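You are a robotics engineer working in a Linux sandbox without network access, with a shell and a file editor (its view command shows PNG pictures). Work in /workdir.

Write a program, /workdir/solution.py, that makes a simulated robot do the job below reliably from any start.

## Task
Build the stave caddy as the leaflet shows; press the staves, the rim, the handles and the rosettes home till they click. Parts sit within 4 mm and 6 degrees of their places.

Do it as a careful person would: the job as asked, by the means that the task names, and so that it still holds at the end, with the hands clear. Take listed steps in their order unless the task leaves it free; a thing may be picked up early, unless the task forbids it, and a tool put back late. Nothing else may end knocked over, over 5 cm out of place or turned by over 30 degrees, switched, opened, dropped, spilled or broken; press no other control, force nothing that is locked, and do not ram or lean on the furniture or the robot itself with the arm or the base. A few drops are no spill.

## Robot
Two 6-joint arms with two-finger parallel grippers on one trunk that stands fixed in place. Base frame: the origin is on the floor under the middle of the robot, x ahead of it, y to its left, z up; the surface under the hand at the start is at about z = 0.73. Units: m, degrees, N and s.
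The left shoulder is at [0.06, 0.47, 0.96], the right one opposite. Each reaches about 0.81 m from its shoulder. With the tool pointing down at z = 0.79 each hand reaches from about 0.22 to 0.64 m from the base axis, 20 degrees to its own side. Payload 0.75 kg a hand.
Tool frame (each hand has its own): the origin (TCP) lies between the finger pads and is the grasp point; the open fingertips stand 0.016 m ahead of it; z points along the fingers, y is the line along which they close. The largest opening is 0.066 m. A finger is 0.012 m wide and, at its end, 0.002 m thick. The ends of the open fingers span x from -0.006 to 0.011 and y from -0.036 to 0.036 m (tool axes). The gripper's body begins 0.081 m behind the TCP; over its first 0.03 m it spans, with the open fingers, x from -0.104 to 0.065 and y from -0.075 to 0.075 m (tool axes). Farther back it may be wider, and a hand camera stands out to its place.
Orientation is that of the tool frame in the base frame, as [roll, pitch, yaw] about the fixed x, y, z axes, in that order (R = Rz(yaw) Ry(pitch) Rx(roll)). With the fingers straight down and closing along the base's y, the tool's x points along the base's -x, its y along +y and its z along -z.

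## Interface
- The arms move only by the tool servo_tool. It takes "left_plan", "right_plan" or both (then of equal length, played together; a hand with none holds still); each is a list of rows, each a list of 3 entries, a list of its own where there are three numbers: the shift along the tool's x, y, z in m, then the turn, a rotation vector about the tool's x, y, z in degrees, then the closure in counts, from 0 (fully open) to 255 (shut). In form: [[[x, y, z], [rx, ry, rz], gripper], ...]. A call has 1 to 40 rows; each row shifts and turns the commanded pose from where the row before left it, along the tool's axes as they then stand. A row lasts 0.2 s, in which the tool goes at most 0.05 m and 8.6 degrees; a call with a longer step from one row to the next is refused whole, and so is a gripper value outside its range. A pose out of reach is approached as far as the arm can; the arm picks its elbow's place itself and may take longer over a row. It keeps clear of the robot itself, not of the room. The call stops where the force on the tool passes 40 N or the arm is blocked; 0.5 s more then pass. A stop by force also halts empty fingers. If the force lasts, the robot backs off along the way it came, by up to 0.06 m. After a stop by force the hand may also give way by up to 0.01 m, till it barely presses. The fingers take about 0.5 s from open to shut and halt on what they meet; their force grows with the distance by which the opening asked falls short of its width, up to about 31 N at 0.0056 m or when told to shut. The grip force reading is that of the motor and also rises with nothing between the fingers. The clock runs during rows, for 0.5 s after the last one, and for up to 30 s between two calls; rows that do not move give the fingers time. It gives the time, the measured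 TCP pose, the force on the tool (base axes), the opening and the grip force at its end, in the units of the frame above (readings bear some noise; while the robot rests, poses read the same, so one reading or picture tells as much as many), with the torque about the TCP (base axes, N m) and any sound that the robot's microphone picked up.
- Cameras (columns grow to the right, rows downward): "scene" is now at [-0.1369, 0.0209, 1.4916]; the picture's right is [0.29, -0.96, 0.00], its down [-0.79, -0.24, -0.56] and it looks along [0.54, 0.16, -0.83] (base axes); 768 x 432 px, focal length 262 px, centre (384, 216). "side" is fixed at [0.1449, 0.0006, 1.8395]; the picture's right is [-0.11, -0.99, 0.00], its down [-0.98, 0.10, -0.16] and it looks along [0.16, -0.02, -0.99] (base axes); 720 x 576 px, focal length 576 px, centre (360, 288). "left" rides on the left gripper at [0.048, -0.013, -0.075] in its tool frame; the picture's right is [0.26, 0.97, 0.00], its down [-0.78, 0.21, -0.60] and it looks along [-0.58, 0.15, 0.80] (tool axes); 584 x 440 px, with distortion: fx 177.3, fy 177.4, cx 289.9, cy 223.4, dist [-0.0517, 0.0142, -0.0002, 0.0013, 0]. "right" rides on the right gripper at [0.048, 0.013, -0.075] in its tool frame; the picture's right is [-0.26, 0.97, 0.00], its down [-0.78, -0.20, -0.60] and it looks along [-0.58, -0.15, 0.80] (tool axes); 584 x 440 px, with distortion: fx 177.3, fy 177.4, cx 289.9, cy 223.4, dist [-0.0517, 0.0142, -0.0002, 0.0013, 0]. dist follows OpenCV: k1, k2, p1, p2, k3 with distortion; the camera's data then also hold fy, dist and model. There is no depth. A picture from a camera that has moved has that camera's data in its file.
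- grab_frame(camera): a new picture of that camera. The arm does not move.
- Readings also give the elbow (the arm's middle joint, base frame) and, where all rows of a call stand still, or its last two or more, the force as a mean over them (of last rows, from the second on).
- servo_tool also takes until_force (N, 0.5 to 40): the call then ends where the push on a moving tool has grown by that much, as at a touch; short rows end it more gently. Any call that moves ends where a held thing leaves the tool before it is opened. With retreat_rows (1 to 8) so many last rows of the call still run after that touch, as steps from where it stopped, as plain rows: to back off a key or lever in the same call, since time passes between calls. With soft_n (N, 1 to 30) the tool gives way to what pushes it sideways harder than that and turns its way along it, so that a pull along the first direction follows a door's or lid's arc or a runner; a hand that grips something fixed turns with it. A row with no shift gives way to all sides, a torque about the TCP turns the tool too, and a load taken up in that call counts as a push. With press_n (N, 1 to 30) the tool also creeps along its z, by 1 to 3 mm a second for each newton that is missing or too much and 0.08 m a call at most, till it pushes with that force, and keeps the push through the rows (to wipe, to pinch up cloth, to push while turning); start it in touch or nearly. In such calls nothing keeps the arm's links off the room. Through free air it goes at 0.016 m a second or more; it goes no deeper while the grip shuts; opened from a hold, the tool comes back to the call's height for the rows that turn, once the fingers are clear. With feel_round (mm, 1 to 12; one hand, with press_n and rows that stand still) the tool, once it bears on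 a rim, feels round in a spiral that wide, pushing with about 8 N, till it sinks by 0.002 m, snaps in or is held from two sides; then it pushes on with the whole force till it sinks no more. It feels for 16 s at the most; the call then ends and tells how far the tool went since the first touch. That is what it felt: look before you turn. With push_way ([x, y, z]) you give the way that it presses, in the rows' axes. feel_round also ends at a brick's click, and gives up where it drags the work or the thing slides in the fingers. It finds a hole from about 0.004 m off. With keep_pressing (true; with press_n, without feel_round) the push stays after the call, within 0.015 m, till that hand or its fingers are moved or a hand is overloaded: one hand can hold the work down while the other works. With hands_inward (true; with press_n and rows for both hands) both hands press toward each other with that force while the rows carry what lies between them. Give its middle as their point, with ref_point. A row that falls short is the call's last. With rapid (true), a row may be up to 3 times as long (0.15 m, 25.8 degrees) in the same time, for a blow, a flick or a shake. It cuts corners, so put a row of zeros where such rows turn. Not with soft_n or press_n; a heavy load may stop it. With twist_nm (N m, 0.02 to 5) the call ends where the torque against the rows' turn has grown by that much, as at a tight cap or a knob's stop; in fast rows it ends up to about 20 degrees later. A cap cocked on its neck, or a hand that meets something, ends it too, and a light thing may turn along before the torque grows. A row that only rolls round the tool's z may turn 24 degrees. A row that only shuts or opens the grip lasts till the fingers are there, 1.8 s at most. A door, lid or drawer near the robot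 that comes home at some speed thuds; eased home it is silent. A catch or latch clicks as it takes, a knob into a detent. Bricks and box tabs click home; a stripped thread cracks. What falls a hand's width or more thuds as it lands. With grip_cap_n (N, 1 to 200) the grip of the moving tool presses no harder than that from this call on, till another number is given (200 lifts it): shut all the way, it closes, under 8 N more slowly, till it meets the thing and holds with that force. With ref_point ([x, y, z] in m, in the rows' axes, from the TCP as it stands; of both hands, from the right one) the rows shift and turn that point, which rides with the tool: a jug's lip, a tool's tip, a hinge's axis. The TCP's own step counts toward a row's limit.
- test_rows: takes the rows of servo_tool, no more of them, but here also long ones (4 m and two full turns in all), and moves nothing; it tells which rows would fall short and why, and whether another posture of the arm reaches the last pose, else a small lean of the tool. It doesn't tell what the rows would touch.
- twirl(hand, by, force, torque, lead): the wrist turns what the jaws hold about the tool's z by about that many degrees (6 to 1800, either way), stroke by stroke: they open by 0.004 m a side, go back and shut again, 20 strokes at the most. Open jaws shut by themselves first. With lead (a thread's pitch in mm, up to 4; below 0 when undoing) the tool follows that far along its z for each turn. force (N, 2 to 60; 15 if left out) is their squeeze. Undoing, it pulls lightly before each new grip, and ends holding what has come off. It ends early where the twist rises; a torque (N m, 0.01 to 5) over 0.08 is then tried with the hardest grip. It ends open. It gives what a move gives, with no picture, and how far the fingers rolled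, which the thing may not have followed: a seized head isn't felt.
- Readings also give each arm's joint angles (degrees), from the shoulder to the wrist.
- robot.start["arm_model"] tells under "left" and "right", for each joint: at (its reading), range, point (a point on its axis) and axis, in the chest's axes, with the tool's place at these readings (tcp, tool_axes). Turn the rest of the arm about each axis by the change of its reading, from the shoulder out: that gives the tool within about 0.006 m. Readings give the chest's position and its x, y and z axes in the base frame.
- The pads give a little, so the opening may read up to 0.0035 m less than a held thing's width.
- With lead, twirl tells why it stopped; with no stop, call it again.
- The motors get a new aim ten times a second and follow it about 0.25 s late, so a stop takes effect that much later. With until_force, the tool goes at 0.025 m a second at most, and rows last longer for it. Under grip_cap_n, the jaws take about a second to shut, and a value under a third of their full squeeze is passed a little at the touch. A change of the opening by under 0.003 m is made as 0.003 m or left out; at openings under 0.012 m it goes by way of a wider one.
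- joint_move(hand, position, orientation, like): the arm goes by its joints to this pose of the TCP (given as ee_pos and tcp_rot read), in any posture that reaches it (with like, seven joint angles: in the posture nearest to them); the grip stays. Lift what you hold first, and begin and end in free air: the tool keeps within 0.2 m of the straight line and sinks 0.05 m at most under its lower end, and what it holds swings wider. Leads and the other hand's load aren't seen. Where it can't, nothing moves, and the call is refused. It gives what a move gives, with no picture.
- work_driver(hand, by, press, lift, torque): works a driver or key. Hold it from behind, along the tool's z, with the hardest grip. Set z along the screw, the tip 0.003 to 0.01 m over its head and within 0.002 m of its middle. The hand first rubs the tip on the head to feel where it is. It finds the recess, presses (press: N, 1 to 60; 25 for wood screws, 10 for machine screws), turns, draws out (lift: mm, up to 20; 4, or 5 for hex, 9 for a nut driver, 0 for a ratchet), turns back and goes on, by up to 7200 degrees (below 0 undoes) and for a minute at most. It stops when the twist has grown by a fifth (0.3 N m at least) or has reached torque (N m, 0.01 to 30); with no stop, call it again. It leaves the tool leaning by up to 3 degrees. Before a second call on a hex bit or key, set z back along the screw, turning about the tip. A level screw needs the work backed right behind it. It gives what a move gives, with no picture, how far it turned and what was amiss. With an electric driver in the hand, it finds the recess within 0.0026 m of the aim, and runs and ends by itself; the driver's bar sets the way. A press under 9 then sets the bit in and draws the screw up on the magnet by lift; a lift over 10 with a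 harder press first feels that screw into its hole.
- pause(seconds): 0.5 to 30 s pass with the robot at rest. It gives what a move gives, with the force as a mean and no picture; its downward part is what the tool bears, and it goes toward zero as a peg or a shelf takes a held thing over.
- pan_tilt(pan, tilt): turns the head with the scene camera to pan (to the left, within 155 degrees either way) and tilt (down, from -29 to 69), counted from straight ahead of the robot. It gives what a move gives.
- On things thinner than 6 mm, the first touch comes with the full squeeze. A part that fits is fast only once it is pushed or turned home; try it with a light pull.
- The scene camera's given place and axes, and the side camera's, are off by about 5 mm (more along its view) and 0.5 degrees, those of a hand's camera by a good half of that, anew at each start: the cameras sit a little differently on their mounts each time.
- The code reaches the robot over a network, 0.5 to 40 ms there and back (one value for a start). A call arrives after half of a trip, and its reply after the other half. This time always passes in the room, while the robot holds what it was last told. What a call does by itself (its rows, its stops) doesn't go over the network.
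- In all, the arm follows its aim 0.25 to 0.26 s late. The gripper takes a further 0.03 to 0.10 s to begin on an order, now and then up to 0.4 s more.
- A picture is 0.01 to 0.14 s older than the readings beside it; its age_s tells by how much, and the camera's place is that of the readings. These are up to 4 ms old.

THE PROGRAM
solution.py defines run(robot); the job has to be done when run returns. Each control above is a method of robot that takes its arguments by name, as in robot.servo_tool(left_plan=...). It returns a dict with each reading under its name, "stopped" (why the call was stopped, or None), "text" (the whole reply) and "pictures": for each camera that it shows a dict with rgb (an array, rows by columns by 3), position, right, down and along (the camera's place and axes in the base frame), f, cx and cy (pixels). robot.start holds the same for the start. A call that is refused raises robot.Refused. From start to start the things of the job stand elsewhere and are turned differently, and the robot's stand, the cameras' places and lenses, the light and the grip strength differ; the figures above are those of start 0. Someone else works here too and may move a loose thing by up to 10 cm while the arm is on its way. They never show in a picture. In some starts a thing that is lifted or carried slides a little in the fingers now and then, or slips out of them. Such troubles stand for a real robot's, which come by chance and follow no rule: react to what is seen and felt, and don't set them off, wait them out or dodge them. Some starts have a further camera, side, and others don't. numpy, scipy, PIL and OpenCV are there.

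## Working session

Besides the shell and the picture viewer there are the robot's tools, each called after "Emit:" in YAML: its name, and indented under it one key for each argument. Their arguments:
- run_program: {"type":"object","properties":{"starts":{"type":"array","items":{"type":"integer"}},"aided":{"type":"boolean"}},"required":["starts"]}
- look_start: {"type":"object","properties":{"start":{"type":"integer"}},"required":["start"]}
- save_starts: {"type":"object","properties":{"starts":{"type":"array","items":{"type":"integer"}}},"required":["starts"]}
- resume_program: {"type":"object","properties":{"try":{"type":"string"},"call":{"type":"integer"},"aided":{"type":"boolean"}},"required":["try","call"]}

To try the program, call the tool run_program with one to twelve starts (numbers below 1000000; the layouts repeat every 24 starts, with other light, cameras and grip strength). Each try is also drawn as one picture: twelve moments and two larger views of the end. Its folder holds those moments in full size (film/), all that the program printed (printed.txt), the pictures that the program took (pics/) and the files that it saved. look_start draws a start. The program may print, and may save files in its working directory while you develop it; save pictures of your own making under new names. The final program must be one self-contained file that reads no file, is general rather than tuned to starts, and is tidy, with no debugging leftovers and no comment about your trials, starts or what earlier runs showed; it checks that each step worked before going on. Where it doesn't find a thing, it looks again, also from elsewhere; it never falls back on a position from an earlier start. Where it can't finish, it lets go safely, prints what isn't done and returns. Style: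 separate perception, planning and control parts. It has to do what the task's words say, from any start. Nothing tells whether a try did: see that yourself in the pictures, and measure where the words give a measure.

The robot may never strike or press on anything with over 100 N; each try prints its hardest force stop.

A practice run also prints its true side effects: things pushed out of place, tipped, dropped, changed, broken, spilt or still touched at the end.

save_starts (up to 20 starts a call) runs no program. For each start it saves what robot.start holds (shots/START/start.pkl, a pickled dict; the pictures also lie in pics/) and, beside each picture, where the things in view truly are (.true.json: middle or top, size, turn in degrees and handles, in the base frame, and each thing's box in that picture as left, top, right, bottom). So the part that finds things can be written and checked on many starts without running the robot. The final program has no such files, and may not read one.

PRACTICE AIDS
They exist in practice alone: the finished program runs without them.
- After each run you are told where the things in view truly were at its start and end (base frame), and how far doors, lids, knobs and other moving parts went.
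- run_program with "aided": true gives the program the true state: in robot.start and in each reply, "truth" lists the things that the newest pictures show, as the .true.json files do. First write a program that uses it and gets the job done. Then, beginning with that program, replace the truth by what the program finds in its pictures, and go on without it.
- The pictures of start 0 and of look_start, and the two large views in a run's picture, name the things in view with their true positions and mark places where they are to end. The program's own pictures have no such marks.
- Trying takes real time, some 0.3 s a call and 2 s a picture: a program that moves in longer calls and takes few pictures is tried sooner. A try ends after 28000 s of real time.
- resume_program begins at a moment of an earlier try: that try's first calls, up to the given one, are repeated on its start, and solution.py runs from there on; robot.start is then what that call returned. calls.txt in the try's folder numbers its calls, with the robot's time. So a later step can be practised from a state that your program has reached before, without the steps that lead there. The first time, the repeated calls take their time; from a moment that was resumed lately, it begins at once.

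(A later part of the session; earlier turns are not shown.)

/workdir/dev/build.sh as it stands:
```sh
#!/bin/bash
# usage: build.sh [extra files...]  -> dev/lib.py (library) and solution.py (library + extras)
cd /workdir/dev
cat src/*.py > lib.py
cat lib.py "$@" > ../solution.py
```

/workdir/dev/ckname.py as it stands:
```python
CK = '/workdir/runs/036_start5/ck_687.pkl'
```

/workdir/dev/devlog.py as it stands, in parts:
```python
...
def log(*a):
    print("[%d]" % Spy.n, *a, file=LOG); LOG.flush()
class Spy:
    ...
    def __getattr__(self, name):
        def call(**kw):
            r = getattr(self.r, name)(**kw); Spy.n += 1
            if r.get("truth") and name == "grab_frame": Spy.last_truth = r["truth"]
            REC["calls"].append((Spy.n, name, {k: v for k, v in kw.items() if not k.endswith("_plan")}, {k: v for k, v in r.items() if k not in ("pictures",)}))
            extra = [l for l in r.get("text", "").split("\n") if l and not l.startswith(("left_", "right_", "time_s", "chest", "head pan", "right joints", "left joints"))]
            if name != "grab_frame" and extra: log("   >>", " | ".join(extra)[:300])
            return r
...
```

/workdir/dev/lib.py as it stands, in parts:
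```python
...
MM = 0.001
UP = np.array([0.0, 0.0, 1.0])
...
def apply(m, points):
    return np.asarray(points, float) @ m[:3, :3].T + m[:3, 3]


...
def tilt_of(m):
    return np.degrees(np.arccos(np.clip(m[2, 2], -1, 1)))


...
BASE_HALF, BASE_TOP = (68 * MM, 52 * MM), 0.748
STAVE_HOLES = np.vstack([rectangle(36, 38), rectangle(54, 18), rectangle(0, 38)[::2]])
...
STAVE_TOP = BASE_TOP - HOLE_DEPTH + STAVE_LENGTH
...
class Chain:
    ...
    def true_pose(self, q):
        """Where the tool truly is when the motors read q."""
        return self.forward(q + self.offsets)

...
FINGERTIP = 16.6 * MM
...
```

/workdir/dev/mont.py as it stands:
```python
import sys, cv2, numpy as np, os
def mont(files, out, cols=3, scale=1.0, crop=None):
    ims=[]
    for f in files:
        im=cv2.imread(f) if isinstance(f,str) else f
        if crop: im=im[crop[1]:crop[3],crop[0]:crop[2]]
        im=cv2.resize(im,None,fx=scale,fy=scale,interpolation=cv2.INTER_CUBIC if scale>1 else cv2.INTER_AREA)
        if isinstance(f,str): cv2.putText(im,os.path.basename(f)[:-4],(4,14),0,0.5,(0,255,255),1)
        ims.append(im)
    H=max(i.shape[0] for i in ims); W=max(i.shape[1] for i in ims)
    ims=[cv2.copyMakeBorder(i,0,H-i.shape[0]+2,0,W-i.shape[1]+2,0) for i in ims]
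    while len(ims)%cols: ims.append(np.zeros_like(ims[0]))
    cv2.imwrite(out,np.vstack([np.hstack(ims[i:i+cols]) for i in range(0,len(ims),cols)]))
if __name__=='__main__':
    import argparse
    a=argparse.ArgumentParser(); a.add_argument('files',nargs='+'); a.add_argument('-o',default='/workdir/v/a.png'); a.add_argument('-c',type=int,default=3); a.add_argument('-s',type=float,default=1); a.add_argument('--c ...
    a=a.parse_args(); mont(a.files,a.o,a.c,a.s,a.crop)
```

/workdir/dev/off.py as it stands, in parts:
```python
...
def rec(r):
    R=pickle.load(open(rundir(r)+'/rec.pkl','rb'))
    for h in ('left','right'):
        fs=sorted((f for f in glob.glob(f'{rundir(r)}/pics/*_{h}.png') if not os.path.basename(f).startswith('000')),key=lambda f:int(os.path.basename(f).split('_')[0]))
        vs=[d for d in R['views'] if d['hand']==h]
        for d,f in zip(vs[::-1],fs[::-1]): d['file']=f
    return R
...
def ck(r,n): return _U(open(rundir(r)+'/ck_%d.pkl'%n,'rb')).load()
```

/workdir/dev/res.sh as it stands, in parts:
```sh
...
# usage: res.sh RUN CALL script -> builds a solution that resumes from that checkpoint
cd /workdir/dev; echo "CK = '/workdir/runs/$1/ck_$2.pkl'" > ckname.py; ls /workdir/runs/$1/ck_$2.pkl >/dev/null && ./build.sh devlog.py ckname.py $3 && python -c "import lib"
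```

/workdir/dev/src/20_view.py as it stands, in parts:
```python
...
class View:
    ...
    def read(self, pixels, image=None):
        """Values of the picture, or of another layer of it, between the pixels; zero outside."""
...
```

```bash
cd /workdir/runs; for s in 19 20; do echo == $s; cut -c1-200 040_start$s/log.txt | sed -n '/checkpoint rim/,$p' | head -70 ; done
```

```text
== 19
[581] checkpoint rim
[583] handle? 0.917
[583] handle grip 0.98 0.0
[588] closed 0.006 [-0.27  0.16 -0.54]
[591] caddy [ 0.13 -0.22 84.78] 0.102 [1.] None
[594] caddy [-0.24  0.08 84.32] -0.022 [0.97] None
[594] held handle [ 2.11 -0.72  0.33  0.01 -0.74 -0.06] 0.525
[604] press 4 [ 7.   0.2 -1.   0.2  0.6] [17.5  0.1 -0.9 -0.1 13.6] 0
[605] try 0 0 [ 0.4  -0.67  4.52] [1.12 0.5  0.31] [-0.05 -1.56  0.68] [0.4 1.7 0.2]
[613] press 2 [ 7.  -0.8 -1.4  0.3 -0.2] [10.5 -0.3 -1.1 -0.1  7.4] 0
[614] try -2 0 [-1.39 -1.4   0.62] [-1.28 -1.44  0.08] [-1.47 -2.84  0.17] [0.5 1.1 0. ]
[621] press 1 [ 7.  -1.1 -0.5 -9.5  4.2] [ 7.  -1.1 -0.5 -9.5  4.2] 0
[622] try 2 0 [ 0.1  -1.27  3.1 ] [ 0.99  2.03 -2.4 ] [ 0.83  1.87 -9.27] [3.5 3.5 1. ]
[626]    >> heard: snap
[626] press 4 [ 7.  -0.2  0.1 -9.4  4.5] [ 17.5  -0.3  -0.3 -10.8   7.7] 1
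[631] caddy [ 0.04 -0.71 84.12] -0.091 [0.83] None
[631] handle on [0.79 1.  ] True
[631] checkpoint handle
[633] handle? 0.0
[633] handle? 0.625
[633] handle grip 0.983 0.0
[637] closed 0.006 [-0.02  0.04 -0.23]
[640] caddy [-0.11  0.19 83.96] -0.092 [0.97] None
[643] caddy [ 0.57 -0.09 83.7 ] -0.009 [0.89] None
[643] held handle [ 1.95 -0.9  -0.69  0.01 -1.1   0.1 ] 0.474
[650] press 1 [ 7.  -0.9 -1.  -9.6  4.2] [ 7.  -0.9 -1.  -9.6  4.2] 0
[651] try 0 0 [-0.68 -0.12  4.11] [ 0.33  0.78 -3.09] [-0.88 -0.78 -9.37] [1.1 0.7 0.2]
[655]    >> heard: snap
[655] press 4 [ 7.  -0.9 -0.9 -9.5  3.6] [ 17.5  -0.7  -0.7 -10.8  13.3] 1
[660] caddy [-0.72 -1.68 84.33] 0.931 [0.77] None
[660] handle on [0.79 0.83] True
[660] checkpoint handle
[664] rosette [ 469.03 -280.48  738.23] 0.917
[664] rosette grip 0.961 0.0
[666] rosette again [[ 0.08  1.23 -0.01]]
[669] closed 0.024 [ 0.11 -1.2  -0.07]
[672] caddy [ 0.18  0.38 84.19] 0.011 [0.92] None
[674] caddy [-0.2  -0.03 84.66] 0.023 [0.86] None
[674] held rosette [ -0.39   0.68 -11.94] [0.88 0.88]
[681] press 3 [ 7.  -0.   0.1 -1.   2.5] [14.  -0.7 -1.  -1.7  6.2] 0
[682] try 0 0 [0.12 0.14 4.43] [-0.05  0.11 -0.95] [-1.29 -1.69 -1.49] [ 0.8 -0.3  0.6]
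[688] press 3 [ 7.   0.5 -0.2 -0.8  2.7] [14.  -0.  -0.7 -3.5  9. ] 0
[689] try -2 0 [ 0.16 -0.29  3.52] [-0.52 -1.36 -0.62] [-1.24 -2.91 -3.29] [-0.2  0.7  1.4]
[698] press 3 [ 7.   3.6 -4.2 -2.7  0.6] [14.   3.9 -4.  -5.  15.5] 0
[699] try 2 0 [-0.43 -0.82  3.15] [ 3.35 -2.52 -2.21] [ 4.91 -2.86 -4.59] [ 0.1  0.4 -0.4]
[703] press 4 [ 7.   3.9 -4.1 -4.9  8.4] [17.5  4.2 -3.6 -5.7 19.4] 0
[708] caddy [ 3.7  -3.52 84.21] 0.917 [0.81] None
[708] rosette on [[2.5  0.99 0.02]] False
[716]    >> heard: snap
[716] press 4 [ 7.  -0.9 -0.   3.5  0.6] [17.5 -3.2 -1.  -3.3 18.3] 1
[720] caddy [-0.19  0.36 84.52] -0.072 [0.8] None
[720] rosette on [[0.19 0.86 0.01]] True
[720] checkpoint rosette
[724] rosette [ 587.94 -422.31  737.88] 0.896
[724] rosette grip 0.985 0.0
[726] rosette again [[-0.45  0.33  0.02]]
[729] closed 0.024 [ 0.15 -0.47  1.24]
[732] caddy [ 0.14  0.14 84.61] 0.168 [0.49 0.51 0.27 0.34 0.16 0.09] None
[734] caddy [ 0.01 -0.07 84.04] -0.199 [0.48 0.48 0.23 0.25 0.04] None
[734] held rosette [-0.09  0.62 14.11] [0.79 0.79]
[743] press 3 [7.  0.6 1.3 2.  1.9] [14.  -1.6 -1.3 -2.8  6.4] 0
[744] try 0 0 [-0.58  0.34  1.88] [-0.53  0.41  1.77] [-1.8  -1.56 -2.47] [-1.5 -1.4 -1.2]
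[754] press 4 [ 7.  -1.1  3.4 -0.9  0.6] [17.5 -5.6  1.2 -4.  14.7] 0
[755] try -2 0 [ 0.65 -0.66  3.23] [-1.51  0.71 -0.46] [-6.56 -0.28 -3.51] [ 1.8  1.4 -2.3]
[763] press 2 [ 7.  -3.   2.5 -3.3  4.5] [10.5 -3.   2.5 -3.8  8.8] 0
[764] try 2 0 [-2.37  2.57  2.39] [-1.77  4.58 -2.46] [-1.84  3.85 -0.94] [ 0.5  0.4 -2.9]
[774] press 4 [ 7.  -3.   0.4  1.3 -0.8] [17.5 -5.   2.2 -4.9 18.4] 0
[775] try 0 2 [ 0.13 -0.56  3.74] [-1.37  3.46  1.16] [-6.94  2.77 -2.98] [-1.6 -2.8 -2.7]
[783] press 4 [ 7.  -4.2 -0.8  1.9 -3.3] [17.5 -2.   2.5 -0.2  1.2] 0
[784] try 0 -2 [0.12 0.52 4.23] [0.6  1.73 0.54] [0.76 2.33 5.54] [-0.2  0.7 -2.2]
== 20
[649] checkpoint rim
[650]    >> stops so far: 1, the hardest at 41 N
[651] handle? 0.792
[651] handle grip 0.979 0.0
[652]    >> stops so far: 1, the hardest at 41 N
[653]    >> stops so far: 1, the hardest at 41 N
[654]    >> stops so far: 1, the hardest at 41 N
[655]    >> stops so far: 1, the hardest at 41 N
[656]    >> stops so far: 1, the hardest at 41 N
[656] closed 0.006 [-1.02  0.17 -0.67]
[657]    >> stops so far: 1, the hardest at 41 N
[658]    >> stops so far: 1, the hardest at 41 N
[659] caddy [-0.12 -0.08 85.23] -0.011 [0.97] None
[660]    >> stops so far: 1, the hardest at 41 N
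[661]    >> stops so far: 1, the hardest at 41 N
[662] caddy [ 0.04  0.09 84.97] -0.082 [0.98] None
[662] held handle [ 1.56 -0.78 -2.    0.77  0.17 -0.18] 0.375
[663]    >> stops so far: 1, the hardest at 41 N
[664]    >> stops so far: 1, the hardest at 41 N
[665]    >> stops so far: 1, the hardest at 41 N
[666]    >> stops so far: 1, the hardest at 41 N
[666] press 1 [  7.   -0.3  -0.8 -10.2   4.7] [  7.   -0.3  -0.8 -10.2   4.7] 0
[667]    >> stops so far: 1, the hardest at 41 N
[667] try 0 0 [0.11 0.48 4.27] [-0.29 -0.32 -4.06] [  0.38  -0.53 -10.37] [2.1 3.1 1.8]
[668]    >> stops so far: 1, the hardest at 41 N
[669]    >> heard: snap | stops so far: 1, the hardest at 41 N
[669] press 2 [  7.    0.1  -0.8 -10.4   6.7] [ 10.5   0.3  -0.8 -11.2  10.1] 1
[670]    >> stops so far: 1, the hardest at 41 N
[671]    >> stops so far: 1, the hardest at 41 N
[672]    >> stops so far: 1, the hardest at 41 N
[673]    >> stops so far: 1, the hardest at 41 N
[674] caddy [ 0.17 -0.94 85.26] -0.448 [0.82] None
[674] handle on [0.83 0.79] True
[674] checkpoint handle
[675]    >> stops so far: 1, the hardest at 41 N
[676] handle? 0.0
[676] handle? 0.958
[676] handle grip 0.985 0.0
[677]    >> stops so far: 1, the hardest at 41 N
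[678]    >> stops so far: 1, the hardest at 41 N
[679]    >> stops so far: 1, the hardest at 41 N
[680]    >> stops so far: 1, the hardest at 41 N
[680] closed 0.006 [-0.15  0.41 -0.31]
[681]    >> stops so far: 1, the hardest at 41 N
[682]    >> stops so far: 1, the hardest at 41 N
[683] caddy [ 0.16  0.61 84.84] 0.169 [0.83] None
[684]    >> stops so far: 1, the hardest at 41 N
[685]    >> stops so far: 1, the hardest at 41 N
[686] caddy [ 0.25 -0.01 84.57] -0.161 [0.72] None
[686] held handle [ 1.45 -0.4  -0.66  1.61  1.67 -0.34] 0.31
[687]    >> stops so far: 1, the hardest at 41 N
[688]    >> stops so far: 1, the hardest at 41 N
[689]    >> stops so far: 1, the hardest at 41 N
[690]    >> stops so far: 1, the hardest at 41 N
[691]    >> stops so far: 1, the hardest at 41 N
[692]    >> stops so far: 1, the hardest at 41 N
[693]    >> stops so far: 1, the hardest at 41 N
[693] press 1 [ 7.  -0.9 -1.4 -8.9  5.4] [ 7.  -0.9 -1.4 -8.9  5.4] 0
[694]    >> stops so far: 1, the hardest at 41 N
[694] try 0 0 [1.13 0.57 5.19] [ 0.08 -0.05 -3.11] [-0.98 -1.28 -8.68] [-0.1 -0.8 -1.2]
[695]    >> stops so far: 1, the hardest at 41 N
[696]    >> stops so far: 1, the hardest at 41 N
[697]    >> heard: snap | stops so far: 1, the hardest at 41 N
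[697] press 3 [ 7.  -0.4 -0.7 -9.1  7.2] [ 14.   -0.5  -0.8 -10.3  14.7] 1
[698]    >> stops so far: 1, the hardest at 41 N
[699]    >> stops so far: 1, the hardest at 41 N
[700]    >> stops so far: 1, the hardest at 41 N
[701]    >> stops so far: 1, the hardest at 41 N
[702] caddy [-0.48 -1.06 84.82] 0.529 [0.69 0.68 0.63 0.42 0.69 0.16 0.15 0.08 0.05 0.14 0.25] None
[702] handle on [0.38 0.5 ] True
```

```bash
cd /workdir/dev; python - <<'E'
s=open('devlog.py').read()
s=s.replace('"right joints", "left joints"))]','"right joints", "left joints", "stops so far"))]')
open('devlog.py','w').write(s)
E
cd ../runs; cut -c1-200 040_start20/log.txt | grep -v "stops so far" | sed -n '/^\[702\]/,$p' | head -60; echo; cut -c1-200 040_start19/log.txt | sed -n '/^\[784\]/,$p' | head -50
```

```text
[702] caddy [-0.48 -1.06 84.82] 0.529 [0.69 0.68 0.63 0.42 0.69 0.16 0.15 0.08 0.05 0.14 0.25] None
[702] handle on [0.38 0.5 ] True
[702] checkpoint handle
[706] rosette [ 493.62 -460.79  737.48] 0.833
[706] rosette grip 0.994 0.0
[708] rosette again [[0.24 0.58 0.02]]
[712] closed 0.024 [-0.22  0.6   0.51]
[715] caddy [-0.   0.3 84.8] 0.039 [0.92] None
[717] caddy [-0.01 -0.16 85.28] -0.123 [0.89] None
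[717] held rosette [-0.08  0.73 16.63] [0.83 0.83]
[726] press 4 [ 7.  -0.4  0.1 -0.9 -1.8] [17.5 -0.5 -1.2 -8.2 12.9] 1
[727] try 0 0 [-0.16  0.23  4.31] [-0.47  0.13 -0.89] [-0.9  -1.81 -8.3 ] [-0.9 -0.9 -0.7]
[731] caddy [ 0.16 -1.26 85.05] -0.838 [0.79] None
[731] rosette on [[0.38 0.35 0.01]] True
[731] checkpoint rosette
[735] rosette [ 410.72 -412.33  736.55] 0.896
[735] rosette grip 0.99 0.0
[737] rosette again [[ 0.19  0.63 -0.01]]
[740] closed 0.003 [-0.82 -0.62 -1.09]
[743] caddy [-0.22  0.01 85.34] 0.169 [0.54 0.56 0.22 0.15 0.34 0.17 0.48 0.34] None
[745] caddy [ 0.42  0.3  85.34] -0.127 [0.35 0.35 0.21 0.29] None
[745] held rosette [-5.14  1.45 -1.59] [0.12 0.14]
[754] press 3 [ 7.   0.6 -0.3  2.2 -0.8] [14.   0.1 -0.1  2.1  6.4] 0
[755] try 0 0 [0.63 0.24 3.37] [1.53 1.47 2.34] [0.54 0.61 2.5 ] [ 2.1  3.  -0.1]
[764] press 4 [ 7.   0.4 -0.2  2.3 -1. ] [17.5  0.1 -0.9  2.4  7.6] 0
[765] try -2 0 [0.09 0.33 3.99] [-0.66  0.08  2.43] [-0.4  -1.61  2.48] [ 2.8  3.4 -1.1]
[775] press 4 [7.  0.2 0.3 2.2 0.5] [17.5 -0.1 -0.8  2.3  6.3] 0
[776] try 2 0 [-0.34  0.72  4.74] [0.97 2.78 2.27] [0.75 0.96 2.32] [ 0.1  0.9 -0.7]
[786] press 4 [ 7.  -0.  -1.1  2.3 -1.4] [17.5  0.3 -0.7  2.2  8.3] 0
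[787] try 0 2 [0.47 0.45 4.27] [-0.89  1.59  2.29] [-1.45  0.12  2.15] [1.5 1.6 2.7]
[793] press 4 [7.  1.7 0.5 2.3 1.4] [17.5  0.9 -1.7  2.2  9.4] 0
[794] try 0 -2 [-0.2   0.2   3.86] [ 3.65 -0.38  2.35] [ 2.7  -2.19  2.13] [1.3 3.  2.7]
[803] press 3 [ 7.   0.6  0.1  2.3 -0.3] [14.   0.  -0.5  2.1  7.1] 0
[804] try -4 0 [-0.16 -1.06  4.24] [-1.24 -4.12  2.22] [-1.76 -4.21  2.22] [ 0.3  2.8 -0.2]
[814] press 4 [ 7.   0.7  1.1  6.9 -0.4] [17.5 -2.7 -0.6  0.8 19. ] 0
[815] try 4 0 [1.24 1.12 5.89] [2.4  5.31 2.  ] [-0.36  2.4   0.64] [0.4 0.2 0.4]
[815] TROUBLE it does not find its hole
[817] checkpoint trouble
[819] caddy [  5.1  -75.97  84.06] -0.153 [0.52 0.42 0.23 0.16 0.56 0.03] None
[821] caddy [-113.31   16.19   84.21] 87.567 [0.12 0.21 0.21 0.16 0.16] None
[821] held rosette [ -9.41   0.54 -17.83] [0.15 0.23]
[830] press 3 [ 7.   1.   1.5  1.4 -0.2] [14.  -0.9 -0.3  0.2 18.2] 0
[831] try 0 0 [0.96 1.8  5.62] [1.92 2.75 0.13] [-2.06 -1.77  0.64] [-0.4 -1.5 -1.3]
[841] press 4 [ 7.  -0.3 -0.2  0.5  0.3] [17.5 -0.7  0.3  0.1  7.9] 0
[842] try -2 0 [-0.93 -1.73  3.42] [-1.57 -1.07  0.16] [-2.07 -1.8   0.37] [-2.  -2.6  0.3]
[849] press 4 [ 7.  -0.2  0.3  0.1 -0.2] [17.5 -1.6  0.2 -0.   6.4] 0
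[850] try 2 0 [-0.04 -0.24  3.46] [ 1.89  3.29 -0.22] [-1.5   1.04  0.08] [-1.4 -2.3 -1.2]
[859] press 3 [ 7.   0.2  1.   1.  -0.6] [14.  -0.9 -0.1 -0.   9.5] 0
[860] try 0 2 [ 0.46 -0.38  4.99] [-1.19  1.31 -0.24] [-2.75  1.05  0.  ] [ 0.   0.6 -0.4]
[865] press 3 [ 7.  -0.4  2.4 -0.1 -0.6] [14.  -1.4  1.4 -0.1  7. ] 0
[866] try 0 -2 [-0.06  0.2   3.84] [ 3.59 -0.03 -0.01] [ 0.1   0.28 -0.03] [-0.7 -2.  -0.5]
[874] press 4 [ 7.  -0.8  0.   0.  -0.1] [17.5 -1.6 -0.1 -0.1  6.8] 0
[875] try -4 0 [-0.03  0.49  4.2 ] [-2.1  -2.17 -0.15] [-3.71 -3.69  0.07] [-0.8 -0.2 -2. ]
[885] press 4 [ 7.  -0.8 -0.2  0.5  0.6] [17.5 -0.8  0.4  0.1 11.7] 0
[886] try 4 0 [ 0.38 -0.45  3.65] [1.99 3.65 0.06] [0.65 3.06 0.12] [ 0.1 -1.   0. ]
[886] TROUBLE it does not find its hole
[888] checkpoint trouble
[890] caddy [-2.72 77.42 84.36] 2.469 [0.15 0.23 0.29 0.17 0.12 0.1 ] None
[892] caddy [-24.19  46.44  85.13] 89.954 [0.45 0.24 0.31 0.46 0.2 ] None
[894] caddy [ 152.88 -153.59   82.71] 92.507 [0.14 0.17 0.1  0.32 0.23] None

[784] try 0 -2 [0.12 0.52 4.23] [0.6  1.73 0.54] [0.76 2.33 5.54] [-0.2  0.7 -2.2]
[794] press 4 [ 7.   0.6  1.1  2.  -0.8] [17.5 -1.5 -0.5 -4.6 16.6] 0
[795] try -4 0 [ 0.33 -0.74  2.99] [-0.54 -0.96  1.06] [-3.78 -5.02 -1.85] [-1.2 -2.7 -1.9]
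[805] press 4 [ 7.  -1.  -0.   2.2 -1.2] [17.5  0.2  0.5  1.6  2.1] 0
[806] try 4 0 [-1.4   0.92  3.07] [1.8  6.63 0.96] [2.45 3.71 2.39] [ 1.   1.9 -2.1]
[806] TROUBLE it does not find its hole
[808] checkpoint trouble
[810] caddy [ 2.59 -3.02 81.35] -1.94 [0.3  0.29 0.25 0.27 0.07 0.11] None
[812] caddy [-91.3  -99.11  83.97] -80.813 [0.03 0.17 0.26 0.2  0.18 0.02] None
[814] caddy [ -90.86 -106.15   82.15] -80.824 [0.   0.34 0.08 0.21 0.18 0.1  0.24] None
[816] caddy [-173.42  180.25   85.4 ] -80.55 [0.21 0.28 0.17 0.29 0.11] None
[818] caddy [ 140.57 -117.83   84.62] -34.587 [0.16 0.46 0.14 0.18 0.03 0.23 0.08] None
[820] caddy [ 8.24 -1.61 82.7 ] 1.408 [0.48 0.15 0.23 0.2  0.21 0.39 0.17] None
[822] caddy [ 124.99 -168.48   83.6 ] 31.309 [0.   0.28 0.19 0.45 0.25 0.13 0.43] None
[824] caddy [141.85 -95.11  77.49] -34.007 [0.24 0.35 0.53 0.43 0.2  0.04 0.1 ] None
[824] TROUBLE the base is no longer where it was
[826] checkpoint trouble
[828] caddy [165.85 -23.66  85.22] -53.263 [0.3  0.46 0.13 0.34 0.23 0.01] None
[830] caddy [ 144.63 -166.1    82.99] -56.925 [0.03 0.38 0.03 0.07 0.1 ] None
[832] caddy [ 132.32 -185.43   88.37] 36.777 [0.04 0.24 0.31 0.3 ] None
[834] caddy [  12.53 -176.85   86.09] -18.026 [0.21 0.11 0.12 0.23 0.03 0.19] None
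[836] caddy [ 100.04 -130.06   80.28] -17.902 [0.24 0.27 0.33 0.39 0.28 0.01 0.39] None
[838] caddy [-43.51  84.16  87.78] -84.13 [0.22 0.78] None
[838] TROUBLE the base is no longer where it was
[840] checkpoint trouble
[842] caddy [ 5.05 -3.84 86.62] 1.823 [0.49 0.3  0.48 0.38 0.17] None
[844] caddy [ -4.54 -18.2   81.12] -11.064 [0.22 0.42 0.16 0.07 0.2  0.  ] None
[846] caddy [-92.33 -30.24  84.23] 37.592 [0.14 0.1  0.14 0.12 0.13 0.29] None
[848] caddy [15.45 -0.96 86.14] 0.676 [0.4  0.62 0.17 0.53 0.24 0.07 0.05] None
[848] TROUBLE the base is no longer where it was
[850] checkpoint trouble
[853] checkpoint trouble
[855] checkpoint trouble
```

```bash
cd /workdir/runs; python - <<'E'
import re,glob
for f in sorted(glob.glob('03[0-5]_*/log.txt')+glob.glob('040_*/log.txt')):
    L=open(f).read().split('\n'); out=[]; last=None; on=False
    for l in L:
        if re.search(r'\] stave \d',l): on=True; last=None
        if 'band grip' in l: on=False
        m=re.search(r'press (\d+) \[(.*?)\] \[(.*?)\] (\d)',l)
        if m and on:
            b=[float(x) for x in m[3].split()]; last=(b[0],b[-1],int(m[4]),b[3])
            if last[2] : out.append('%g/%.0f'%last[:2])
            elif b[3]<-7 and b[-1]>15.9: out.append('(no %g/%.0f)'%last[:2])
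        if 'tapped' in l and on: out.append('T' if 'tapped True' in l else 'Tx')
    if out: print(f[:11],' '.join(out))
E
```

```text
Traceback (most recent call last):
  File "<stdin>", line 9, in <module>
IndexError: list index out of range
```

```bash
cd /workdir/dev; cat src/10_robot.py; cat res.sh; for i in 7 8 9 10 11 12 13 14 15; do echo "--- e$i"; grep -n "cap\|grip(" e$i.py | cut -c1-160 | head -5; done
```

```text
# ======================================================================================
# Kinematics
# ======================================================================================

UPPER_ARM, FOREARM, HAND = np.array([0.06, 0.0, 0.3]), 0.3, 0.1995
FLANGE = np.array([[0.0, 0.0, 1.0], [0.0, 1.0, 0.0], [-1.0, 0.0, 0.0]])
JOINT_LOW = np.array([-150.0, -60.0, 30.0, -80.0, 8.0, -168.0])
JOINT_HIGH = np.array([150.0, 67.0, 160.0, 80.0, 120.0, 168.0])


class Chain:
    """One arm's links, with the offsets of its joints and the mount of its camera."""

    def __init__(self, name):
        self.side = 1.0 if name == "right" else -1.0
        self.shoulder = np.array([0.06, -0.47 * self.side, 0.96])
        place = np.array([0.0483, 0.0128 * self.side, -0.0742])
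        along = unit([-0.5768, -0.1528 * self.side, 0.8025])
        right = unit(np.cross(UP, along)) * -1.0
        self.nominal_mount = pose(place, np.column_stack([right, np.cross(along, right), along]))
        self.offsets = np.zeros(6)
        self.mount_error = np.zeros(6)

    def mount(self, error=None):
        """The camera's pose in the tool frame."""
        error = self.mount_error if error is None else error
        nominal = self.nominal_mount
        return pose(nominal[:3, 3] + error[:3] * MM, nominal[:3, :3] @ from_rotvec(error[3:]))

    def links(self, q):
        """Tool pose, and a point and the direction of each joint's axis."""
        s = self.side
        waist = spin(2, s * q[0])
        elbow = self.shoulder + waist @ spin(1, q[1]) @ UPPER_ARM
        fore = waist @ spin(1, q[1] + q[2] - 90)
        wrist = elbow + FOREARM * fore[:, 0]
        rolled = fore @ spin(0, s * q[3])
        hand = rolled @ spin(1, q[4]) @ spin(0, s * q[5])
        points = np.array([self.shoulder, self.shoulder, elbow, elbow, wrist, wrist])
        axes = np.array([s * UP, waist[:, 1], waist[:, 1], s * fore[:, 0], rolled[:, 1], s * hand[:, 0]])
        return pose(wrist + HAND * hand[:, 0], hand @ FLANGE), points, axes

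    def forward(self, q):
        return self.links(q)[0]

    def levers(self, q, point):
        """Speed of a point that rides with the tool, per radian of each joint (6 x 3)."""
        _, points, axes = self.links(q)
        return np.cross(axes, point - points)

    def solve(self, tool):
        """Joint angles for a tool pose, elbow up; a pose beyond the reach is drawn in towards the shoulder."""
        s = self.side
        w = tool[:3, 3] - HAND * tool[:3, 2] - self.shoulder
        upper = np.linalg.norm(UPPER_ARM)
        crank = np.degrees(np.arctan2(UPPER_ARM[0], UPPER_ARM[2]))
        span = np.clip(np.linalg.norm(w), 0.05, upper + FOREARM - 3 * MM)
        lift = np.degrees(np.arccos((upper ** 2 + span ** 2 - FOREARM ** 2) / (2 * upper * span)))
        bend = np.degrees(np.arccos((span ** 2 - upper ** 2 - FOREARM ** 2) / (2 * upper * FOREARM)))
        q1 = np.degrees(np.arctan2(np.hypot(w[0], w[1]), w[2])) - lift - crank
        q2 = bend + crank
        m = (spin(2, bearing(w)) @ spin(1, q1 + q2 - 90)).T @ tool[:3, :3] @ FLANGE.T
        wrist = np.degrees([s * np.arctan2(m[1, 0], -m[2, 0]), np.arccos(np.clip(m[0, 0], -1, 1)),
                            s * np.arctan2(m[0, 1], m[0, 2])])
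        return np.array([s * bearing(w), q1, q2, *wrist])

    def true_pose(self, q):
        """Where the tool truly is when the motors read q."""
        return self.forward(q + self.offsets)

    def joints_for(self, tool):
        """What the motors read when the tool truly is at this pose."""
        return self.solve(tool) - self.offsets

    def margin(self, tool):
        """Degrees between a pose and the nearest end of a joint's useful range."""
        q = self.joints_for(tool)
        return min((q - JOINT_LOW).min(), (JOINT_HIGH - q).min())

#!/bin/bash
# usage: res.sh RUN CALL script -> builds a solution that resumes from that checkpoint
cd /workdir/dev; echo "CK = '/workdir/runs/$1/ck_$2.pkl'" > ckname.py; ls /workdir/runs/$1/ck_$2.pkl >/dev/null && ./build.sh devlog.py ckname.py $3 && python -c "import lib"
--- e7
--- e8
--- e9
--- e10
14:    for w, cap in ((0, 1), (0, 1), (0, 2), (0, 3)):
19:            try: arm.grip(w * MM, grip_cap_n=cap)
27:        log(w, cap, arm.closure, w0, f0, arm.width, arm.reply["left_finger_force"], t)
30:        arm.grip(0.02, grip_cap_n=200); arm.look()
--- e11
--- e12
--- e13
--- e14
--- e15
16:    arm.grip(0.026); arm.rise(0.055); job.left.look(); job.park(job.left)
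```

```bash
cd /workdir/runs; python - <<'E'
import re,glob
for f in sorted(glob.glob('03[0-5]_*/log.txt')+glob.glob('040_*/log.txt')):
    L=open(f).read().split('\n'); out=[]; last=None; on=False
    for l in L:
        if re.search(r'\] stave \d',l): on=True; last=None
        if 'band grip' in l: on=False
        m=re.search(r'press (\d+) \[(.*?)\] \[(.*?)\] (\d)',l)
        if m and on:
            b=[float(x) for x in m[3].split()]
            if len(b)<5: continue
            last=(b[0],b[-1],int(m[4]),b[3])
            if last[2] : out.append('%.0f/%.0f'%last[:2])
            elif b[3]<-7 and b[-1]>15.9: out.append('(no %.0f/%.0f)'%last[:2])
        if 'tapped' in l and on: out.append('T' if 'tapped True' in l else 'Tx')
    if out: print(f[:11],' '.join(out))
E
grep -l "^\[[0-9]*\] 0 1 " */log.txt | head; cat ../dev/e10.py | head -32
```

```text
035_start11 T T T T T
035_start5/ T T T T
035_start6/ T T T T
035_start7/ T T T T T T
035_start8/ Tx T Tx
040_start12 (no 14/16) 28/23 T 10/12 10/11 14/14 10/12 10/10 10/12 (no 24/16) 28/19 T 10/10 (no 14/16) 21/20 T
040_start13 (no 14/17) 21/22 T (no 21/17) 28/25 T (no 21/17) 24/26 T 10/12 (no 14/16) 10/14 T 10/11 10/9 10/10 10/10 14/15
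040_start15 10/11 10/9 14/15 10/14 10/9 7/10 14/15 14/14 10/11 14/13
040_start18 14/16 (no 14/17) Tx Tx Tx Tx
040_start19 10/13 10/10 14/16 (no 24/17) 18/20 T 10/12 14/16 18/14 10/8 18/17 14/14
040_start20 (no 24/16) 24/21 T 10/14 18/16 (no 18/16) 28/20 T (no 14/16) 32/21 T 18/18 10/13 (no 24/16) 21/22 T 18/17 14/16
040_start21 (no 18/17) 28/18 T 10/8 18/15 10/10 14/14 18/15 10/12 14/14 10/11 (no 18/16) 32/19 T
028_start9/log.txt

@guarded
def run(robot):
    job = restore(robot, CK)
    arm = job.left; job.colour = "black"
    band = job.seek_band("black")
    easy, grip, band, _ = best_transfer(arm.chain, band_grips(), 0.022, (either_way(band), job.band_blocks(), 0.1),
                                            (job.band_places(0.018), job.stave_blocks(), 0.04))
    t = min(things("band"), key=lambda t: np.linalg.norm(t["centre"][:2] - band[:2, 3]))
    band = turned_like(flat_pose(*t["centre"][:2], TRAY, t["yaw"]), band)
    tool = band @ grip
    arm.travel(shifted(tool, 0.016 * UP), SAFE_HEIGHT, 0.022)
    arm.settle(shifted(tool, 0.016 * UP))
    for w, cap in ((0, 1), (0, 1), (0, 2), (0, 3)):
        t = min(things("band"), key=lambda t: np.linalg.norm(t["centre"][:2] - band[:2, 3]))
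        band = turned_like(flat_pose(*t["centre"][:2], TRAY, t["yaw"]), band); tool = band @ grip
        arm.move(tool, stride=0.008); arm.settle(tool, within=MM, tries=2)
        for k in range(3):
            try: arm.grip(w * MM, grip_cap_n=cap)
            except Trouble as e: log(e)
            log(arm.width, arm.reply["left_finger_force"])
        w0 = arm.width; f0 = arm.reply["left_finger_force"]
        try: arm.rise(0.02)
        except Trouble as e: log(e)
        arm.look()
        t = min(things("band"), key=lambda t: np.linalg.norm(t["centre"][:2] - band[:2, 3]))
        log(w, cap, arm.closure, w0, f0, arm.width, arm.reply["left_finger_force"], t)
        try: arm.move(shifted(tool, MM * UP), stride=0.008)
        except Trouble as e: log(e)
        arm.grip(0.02, grip_cap_n=200); arm.look()
```

```bash
cd /workdir/runs; cut -c1-330 028_start9/log.txt | head -30; grep -h "press" 040_start20/log.txt | sed -n 1,24p | cut -c1-150; grep -h "press\|tapped" 035_start8/log.txt | tail -12 | cut -c1-150
```

```text
[468] 0.006 4.1
[469] 0.0062 3.4
[470] 0.0062 3.5
[472] 0 1 255 0.0062 3.5 0.0062 3.7 {'name': 'plaited band', 'centre': [0.592, 0.217, 0.765], 'size': [0.135, 0.103, 0.018], 'yaw': -89.0, 'tilt': 1, 'foot_top_z': [0.756, 0.775]}
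[478] 0.0072 1.8
[479] 0.007 0.8
[480] 0.007 0.5
[482] 0 1 255 0.007 0.5 0.007 0.7 {'name': 'plaited band', 'centre': [0.591, 0.218, 0.77], 'size': [0.135, 0.103, 0.018], 'yaw': -89.0, 'tilt': 0, 'foot_top_z': [0.761, 0.78]}
[489] 0.006 3.7
[490] 0.006 4.2
[491] 0.006 4.5
[493] 0 2 255 0.006 4.5 0.006 5.1 {'name': 'plaited band', 'centre': [0.584, 0.218, 0.772], 'size': [0.135, 0.103, 0.018], 'yaw': -89.0, 'tilt': 0, 'foot_top_z': [0.763, 0.782]}
[498] 0.007 2.4
[499] 0.0068 27.5
[500] 0.006 4.2
[502] 0 3 255 0.006 4.2 0.006 4.9 {'name': 'plaited band', 'centre': [0.579, 0.218, 0.765], 'size': [0.135, 0.103, 0.018], 'yaw': -89.0, 'tilt': 1, 'foot_top_z': [0.755, 0.775]}
[118] press 2 [ 7.  -0.6 -0.2 -2.1 -1. ] [ 10.5  -3.   -4.2 -10.1   9.5] 0
[125] press 6 [  7.   -1.8  -2.1 -10.1   3.5] [ 24.5  -0.   -0.1 -11.   16.4] 0
[142] press 6 [ 7.   1.  -1.5  2.   0. ] [24.5 -0.9 -0.1  1.1 21. ] 1
[162] press 2 [ 7.   0.4 -3.5 -0.1  0.4] [ 10.5  -0.7  -6.9 -10.1   0.7] 0
[165] press 2 [  7.    1.2  -2.1 -10.6   9.3] [ 10.5   1.3  -2.3 -11.3  13.7] 1
[189] press 2 [ 7.  -1.6 -2.6 -2.7  0.4] [ 10.5  -3.5  -4.8 -10.    7.3] 0
[194] press 4 [ 7.  -1.4 -1.7 -9.9  8.9] [ 17.5  -0.7  -1.1 -12.4  16.5] 1
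[214] press 1 [ 7.  -3.4 -3.6 -9.9  9.2] [ 7.  -3.4 -3.6 -9.9  9.2] 0
[219] press 4 [ 7.  -0.6 -0.  -9.9  8.4] [ 17.5  -1.9  -2.1 -13.4  16.4] 0
[236] press 7 [ 7.  -1.3 -1.7  1.7  2.7] [28.  -0.  -0.8  0.6 19.6] 1
[259] press 2 [ 7.  -1.5 -2.5 -3.1  1. ] [10.5 -2.5 -4.3 -9.6  8.9] 0
[263] press 3 [ 7.  -1.1 -1.1 -9.5  9.3] [14.  -0.1 -1.  -9.7 16.1] 0
[280] press 8 [ 7.  -0.5 -1.8  2.2  4.7] [31.5  0.2 -0.9  1.  21.1] 1
[302] press 2 [ 7.  -2.8 -1.9 -0.7 -0.4] [10.5 -3.4 -2.5 -8.7  1.2] 0
[307] press 4 [  7.   -3.7  -3.4 -10.9   4. ] [ 17.5  -1.5  -0.8 -13.7  17.6] 1
[332] press 3 [ 7.  -0.6 -0.7 -0.7 -0.5] [14.  -1.6 -4.4 -7.7  1.5] 0
[335] press 2 [ 7.  -1.2 -3.4 -9.6  4.8] [ 10.5  -0.1  -1.5 -10.6  13.3] 1
[360] press 1 [  7.   -2.3  -4.1 -10.5   8.2] [  7.   -2.3  -4.1 -10.5   8.2] 0
[367] press 6 [  7.   -1.2  -3.4 -10.6   8.6] [ 24.5  -2.9  -6.2 -18.7  16.1] 0
[385] press 5 [ 7.  -0.8 -0.   3.7 -0.2] [21.  -0.6 -1.1  0.9 22.3] 1
[403] press 2 [ 7.  -1.6 -3.3 -4.9  0.4] [10.5 -2.6 -4.7 -9.8  9.2] 0
[408] press 4 [ 7.  -0.1 -0.3 -9.9  7.2] [ 17.5  -1.   -1.2 -11.1  16.9] 1
[435] press 3 [ 7.   1.5 -1.7  1.2  0.7] [14.   2.  -2.9  1.   6.7] 0
[444] press 2 [ 7.   0.8 -5.7 -0.1 -0.3] [10.5 -0.1 -6.6 -8.6  1.1] 0
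[188] press 7 [  0.14  -1.58 -16.38] [-1.7 -1.8  5.9] 0
[199] press 4 [-2.09 -0.54  2.63] [-2.3 -4.5 -0.9] 0
[200] press 7 [-1.55  0.12  2.59] [0.8 0.7 0.3] 0
[201] press 10 [-0.85 -0.68  1.7 ] [-1.  -2.4  4.5] 0
[202] press 13 [-0.84 -0.38  0.8 ] [-1.1 -2.4 11.8] 1
[204] tapped True True
[220] press 4 [ -0.05  -1.85 -23.32] [-2.  -4.4  0.6] 0
[222] tapped False False
[242] press 4 [ -1.08  -1.84 -14.56] [1.  0.2 3.7] 0
[243] press 7 [ -0.45  -0.79 -14.86] [-0.2 -2.4 10.5] 0
[244] press 10 [  0.01   0.27 -14.72] [ 0.  -1.3 12.1] 0
[245] press 13 [ -0.01  -0.33 -15.65] [ 0.8 -0.7 14.7] 1
```

```bash
cd /workdir/dev; grep -h "in hole" ../runs/040_*/log.txt ../runs/035_*/log.txt | cut -c1-70 | awk '{printf "%s | ", $0} NR%3==0{print ""}'; echo; grep -h "spot\|\] base\|haul\|depth\|caddy \[ *-\?[0-9][0-9]" ../runs/040_start18/log.txt | head -20; python - <<'E'
from off import *
r='040_start18'; R=rec(r); job=ck(r,127); ch=job.right.chain
top=apply(job.places['base'],STAVE_HOLES[6]+(STAVE_TOP-BASE_TOP)*UP)
for n in R['notes']:
    if 158<=n[1]<=171:
        T=ch.true_pose(n[5]); print(n[1],(apply(T,[3.6e-3,0,FINGERTIP])-top)/MM,n[10],n[5],round(180-tilt_of(T)), n[4]-n[5])
E
```

```text
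[142] in hole? [-0.06 -0.09  1.  ] 0.831 0.632 | [338] in hole? [-0.08  0.09  1.  ] 0.591 0.47 | [406] in hole? [-0.1  -0.33  1.  ] 0.57 0.518 | 
[141] in hole? [-1.59 -7.66  0.68] 0.909 0.757 | [185] in hole? [-0.38 -0.04  1.  ] 0.809 0.621 | [233] in hole? [-0.13  0.39  1.  ] 0.885 0.699 | 
[303] in hole? [-11.78  -8.87  -0.14] 0.773 0.646 | [157] in hole? [ 0.6  -0.08  1.  ] 1.0 0.679 | [174] in hole? [-3.51  7.92  0.61] 1.0 0.583 | 
[187] in hole? [-7.09  1.77  0.72] 1.0 0.594 | [200] in hole? [9.13 4.77 0.45] 0.994 0.601 | [209] in hole? [-0.93  2.31  0.97] 1.0 0.701 | 
[130] in hole? [ 0.46 -0.05  1.  ] 0.864 0.734 | [224] in hole? [ 0.87 -0.35  1.  ] 0.884 0.704 | [268] in hole? [-0.72  0.81  0.99] 0.727 0.682 | 
[372] in hole? [ 0.11 -0.32  1.  ] 0.941 0.576 | [128] in hole? [-0.39  0.41  1.  ] 0.887 0.726 | [390] in hole? [0.24 0.28 1.  ] 1.0 0.476 | 
[158] in hole? [0.91 0.45 0.99] 0.94 0.647 | [323] in hole? [0.15 0.3  1.  ] 0.992 0.577 | [372] in hole? [ 1.2  -1.13  0.99] 0.767 0.63 | 
[449] in hole? [-0.01 -0.16  1.  ] 0.821 0.442 | [497] in hole? [ 0.19 -0.34  1.  ] 0.917 0.317 | [163] in hole? [-0.74  0.61  1.  ] 0.996 0.61 | 
[363] in hole? [ 0.04 -0.44  1.  ] 0.934 0.593 | [407] in hole? [-0.07  0.39  1.  ] 0.982 0.541 | [449] in hole? [-0.21  0.05  1.  ] 1.0 0.464 | 
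[202] in hole? [0.4  0.89 1.  ] 0.766 0.416 | [265] in hole? [0.14 0.26 1.  ] 0.863 0.658 | [306] in hole? [0.01 0.12 1.  ] 0.909 0.577 | 
[351] in hole? [ 0.31 -0.13  1.  ] 0.879 0.64 | [139] in hole? [0.3  0.44 1.  ] 0.764 0.487 | [195] in hole? [-0.11  0.7   1.  ] 0.744 0.399 | 
[240] in hole? [0.17 0.4  1.  ] 0.674 0.466 | [318] in hole? [0.17 0.08 1.  ] 1.0 0.537 | [361] in hole? [0.61 0.26 1.  ] 0.778 0.663 | 
[428] in hole? [-0.1  -0.04  1.  ] 0.909 0.588 | [156] in hole? [-11.36 -14.49  -0.78] 0.252 0.647 | [193] in hole? [-0.11 -0.06  1.  ] 0.864 0.75 | 
[211] in hole? [-2.71 -2.7   0.92] 0.053 0.765 | 
[50] spot [0.36 0.04] [0.46 0.05]
[52] base [0.54 0.03] 169.396
[52] haul 0.056 1.0 149.0
[56] depth -2.181
[71] base [0.37 0.05] 175.245
158 [ 2.06 -0.61  9.1 ] [2.  1.  1.5] [56.08 49.63 53.42 -0.15 54.69  4.78] 24 [-0.25 -0.64  0.09 -0.04 -0.47  0.35]
159 [ 0.56 -0.33  5.68] [-0.8  0.1  0.9] [56.07 49.71 53.9   0.32 54.16  5.07] 24 [-0.09 -0.64 -0.06  0.07 -0.39  0.07]
160 [2.42 0.62 3.77] [0.4 0.6 4.9] [56.07 49.87 54.15  0.   53.2   4.77] 24 [ 0.1  -0.3   0.23 -0.1  -0.46 -0.08]
161 [-0.08 -3.24  3.17] [ 0.  -0.3  1.3] [56.08 49.77 54.08 -0.07 54.68  4.77] 23 [ 0.09 -1.66 -0.23 -0.03 -0.35 -0.08]
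162 [ 0.83 -2.08  3.58] [2.7 4.3 5.2] [56.07 49.54 54.64 -0.06 53.64  4.82] 24 [ 0.36 -1.24  0.08 -0.03  0.05  0.27]
163 [-1.36 -2.62  3.32] [0.3 0.6 4.7] [56.2  49.43 54.78 -0.05 54.    5.13] 23 [ 0.29 -0.69  0.15  0.03  0.09 -0.04]
164 [-1.31 -1.85  3.57] [0.8 1.3 8.5] [56.23 49.35 54.99 -0.05 53.58  5.06] 24 [ 0.26 -0.15  0.17  0.03  0.34  0.03]
165 [-1.73 -2.26  3.45] [-1.1 -1.2 12. ] [56.24 49.28 55.1  -0.04 53.63  5.07] 24 [0.23 0.35 0.27 0.01 0.36 0.02]
166 [-2.05 -2.58  3.24] [-2.2 -2.5 12.8] [56.25 49.26 55.16 -0.03 53.7   5.08] 24 [ 0.06  0.82  0.45 -0.18  0.26  0.02]
167 [ 10.85 -11.74   1.74] [-0.1 -1.1 15.5] [55.15 49.33 55.33 -1.19 53.46  4.83] 24 [0.31 1.24 0.58 0.02 0.71 0.23]
168 [ 13.11 -11.9    1.65] [-2.2 -3.5 26.4] [55.05 49.59 54.88 -1.48 53.57  4.82] 24 [-0.01  3.32  1.48 -0.15  0.68  0.24]
169 [ 14.25 -12.41   1.57] [-1.9 -2.5 29.4] [54.97 49.58 54.93 -1.58 53.43  4.8 ] 24 [ 0.08  3.82  1.76 -0.05  1.27  0.26]
170 [ 14.16 -12.65   1.45] [-1.9 -2.6 32.2] [55.02 49.62 54.86 -1.79 53.58  4.88] 24 [0.02 4.27 2.18 0.17 1.57 0.17]
171 [ 13.88 -11.49   2.19] [ 0.9  1.4 -0.2] [55.06 49.6  54.8  -1.66 53.45  4.75] 24 [-0.02 -1.46 -0.45 -0.12 -0.01  0.11]
```

```bash
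cd /workdir/dev; python - <<'E'
from off import *
r='040_start18'; R=rec(r); job=ck(r,127); ch=job.right.chain
top=apply(job.places['base'],STAVE_HOLES[6]+(STAVE_TOP-BASE_TOP)*UP)
for n in R['notes']:
    if 163<=n[1]<=170:
        print(n[1],'aim',n[4],'q',n[5],'goal',n[6],'trail',n[7])
for c in R['calls']:
    if 165<=c[0]<=168: print(c[0],c[3]['right_joint angles'],c[3]['right_torque'],c[3]['stopped'],c[3]['time_s'])
E
sed -n '/\[50\]/,/\[100\]/p' ../runs/040_start18/log.txt | cut -c1-150 | head -20
```

```text
163 aim [56.49 48.74 54.93 -0.02 54.09  5.1 ] q [56.2  49.43 54.78 -0.05 54.    5.13] goal [56.17 49.71 54.35  0.06 53.65  4.97] trail [ 0.23 -2.36 -0.23 -0.19 -0.13  0.12]
164 aim [56.49 49.2  55.16 -0.02 53.92  5.1 ] q [56.23 49.35 54.99 -0.05 53.58  5.06] goal [56.17 49.73 54.37  0.06 53.62  4.97] trail [ 0.23 -2.36 -0.23 -0.19 -0.15  0.12]
165 aim [56.47 49.63 55.37 -0.03 53.99  5.1 ] q [56.24 49.28 55.1  -0.04 53.63  5.07] goal [56.17 49.71 54.35  0.06 53.65  4.97] trail [ 0.23 -2.36 -0.23 -0.19 -0.13  0.12]
166 aim [56.31 50.08 55.61 -0.22 53.95  5.09] q [56.25 49.26 55.16 -0.03 53.7   5.08] goal [56.17 49.72 54.36  0.06 53.63  4.97] trail [ 0.23 -2.36 -0.23 -0.19 -0.13  0.12]
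167 aim [55.46 50.57 55.91 -1.18 54.17  5.06] q [55.15 49.33 55.33 -1.19 53.46  4.83] goal [56.17 49.73 54.37  0.06 53.6   4.97] trail [ 0.23 -2.36 -0.23 -0.19 -0.14  0.12]
168 aim [55.04 52.9  56.36 -1.63 54.25  5.06] q [55.05 49.59 54.88 -1.48 53.57  4.82] goal [56.17 49.83 54.47  0.06 53.4   4.97] trail [ 0.23 -0.6  -0.19 -0.19 -0.23  0.12]
169 aim [55.04 53.4  56.7  -1.62 54.7   5.06] q [54.97 49.58 54.93 -1.58 53.43  4.8 ] goal [56.17 49.84 54.48  0.06 53.39  4.97] trail [ 0.23 -0.6  -0.19 -0.19 -0.23  0.12]
170 aim [55.04 53.89 57.03 -1.62 55.15  5.06] q [55.02 49.62 54.86 -1.79 53.58  4.88] goal [56.17 49.84 54.49  0.06 53.38  4.97] trail [ 0.23 -0.6  -0.19 -0.19 -0.23  0.12]
165 [56.2, 49.3, 0.0, 55.1, 0.0, 53.6, 5.0] [0.0, -0.04, 0.04] None 286.6
166 [56.2, 49.4, 0.0, 55.0, 0.0, 53.8, 5.0] [-0.07, 0.0, -0.01] None 288.1
167 [55.2, 49.5, 0.0, 55.1, -1.2, 53.6, 4.8] [0.04, -0.01, 0.04] None 289.9
168 [55.0, 49.6, 0.0, 54.8, -1.5, 53.6, 4.8] [-0.09, 0.02, -0.02] None 291.6
[50] spot [0.36 0.04] [0.46 0.05]
[52] caddy [0.13 0.26 0.  ] 0.263 [1.] [1. 1. 1. 1. 1. 1. 1. 1. 1. 1.]
[52] base [0.54 0.03] 169.396
[52] haul 0.056 1.0 149.0
[56] depth -2.181
[71] caddy [4.04 4.09 0.  ] 5.552 [0.28 1.  ] [1. 1. 1. 1. 1. 1. 1. 1. 1. 1.]
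[71] base [0.37 0.05] 175.245
[72] checkpoint centred
[74] caddy [0.31 1.27 0.  ] -0.284 [1.] [1. 1. 1. 1. 1. 1. 1. 1. 1. 1.]
[78] pad grip [ 400.91 -354.07  735.67] 0.518 30.0 [ 3.1   0.   20.38]
[88] pad width 0.057 [ 1.01 -1.62  0.42]
[91] caddy [-0.27 -0.45  0.  ] 0.039 [1.] [1.   1.   1.   1.   1.   0.91 0.   1.   1.   1.  ]
[102] caddy [0.26 0.53 0.  ] -0.004 [1.] [1. 1. 1. 1. 1. 1. 1. 1. 1. 1.]
[102] pad on base 1.3 0.269
[102] checkpoint pad
[102] stave 0 hole 2 0.85 30.0
[104] racked [-0.01  0.89  0.  ] 0.803 0.859
[107] closed 0.008 [ 1.2  -0.67 -0.22]
[110] caddy [0.72 0.12 0.  ] -0.115 [0.99] [0.   1.   0.45 1.   0.   1.   1.   1.   0.95 1.  ]
[112] held [-1.61  0.17  0.92] 0.791 0.95
```

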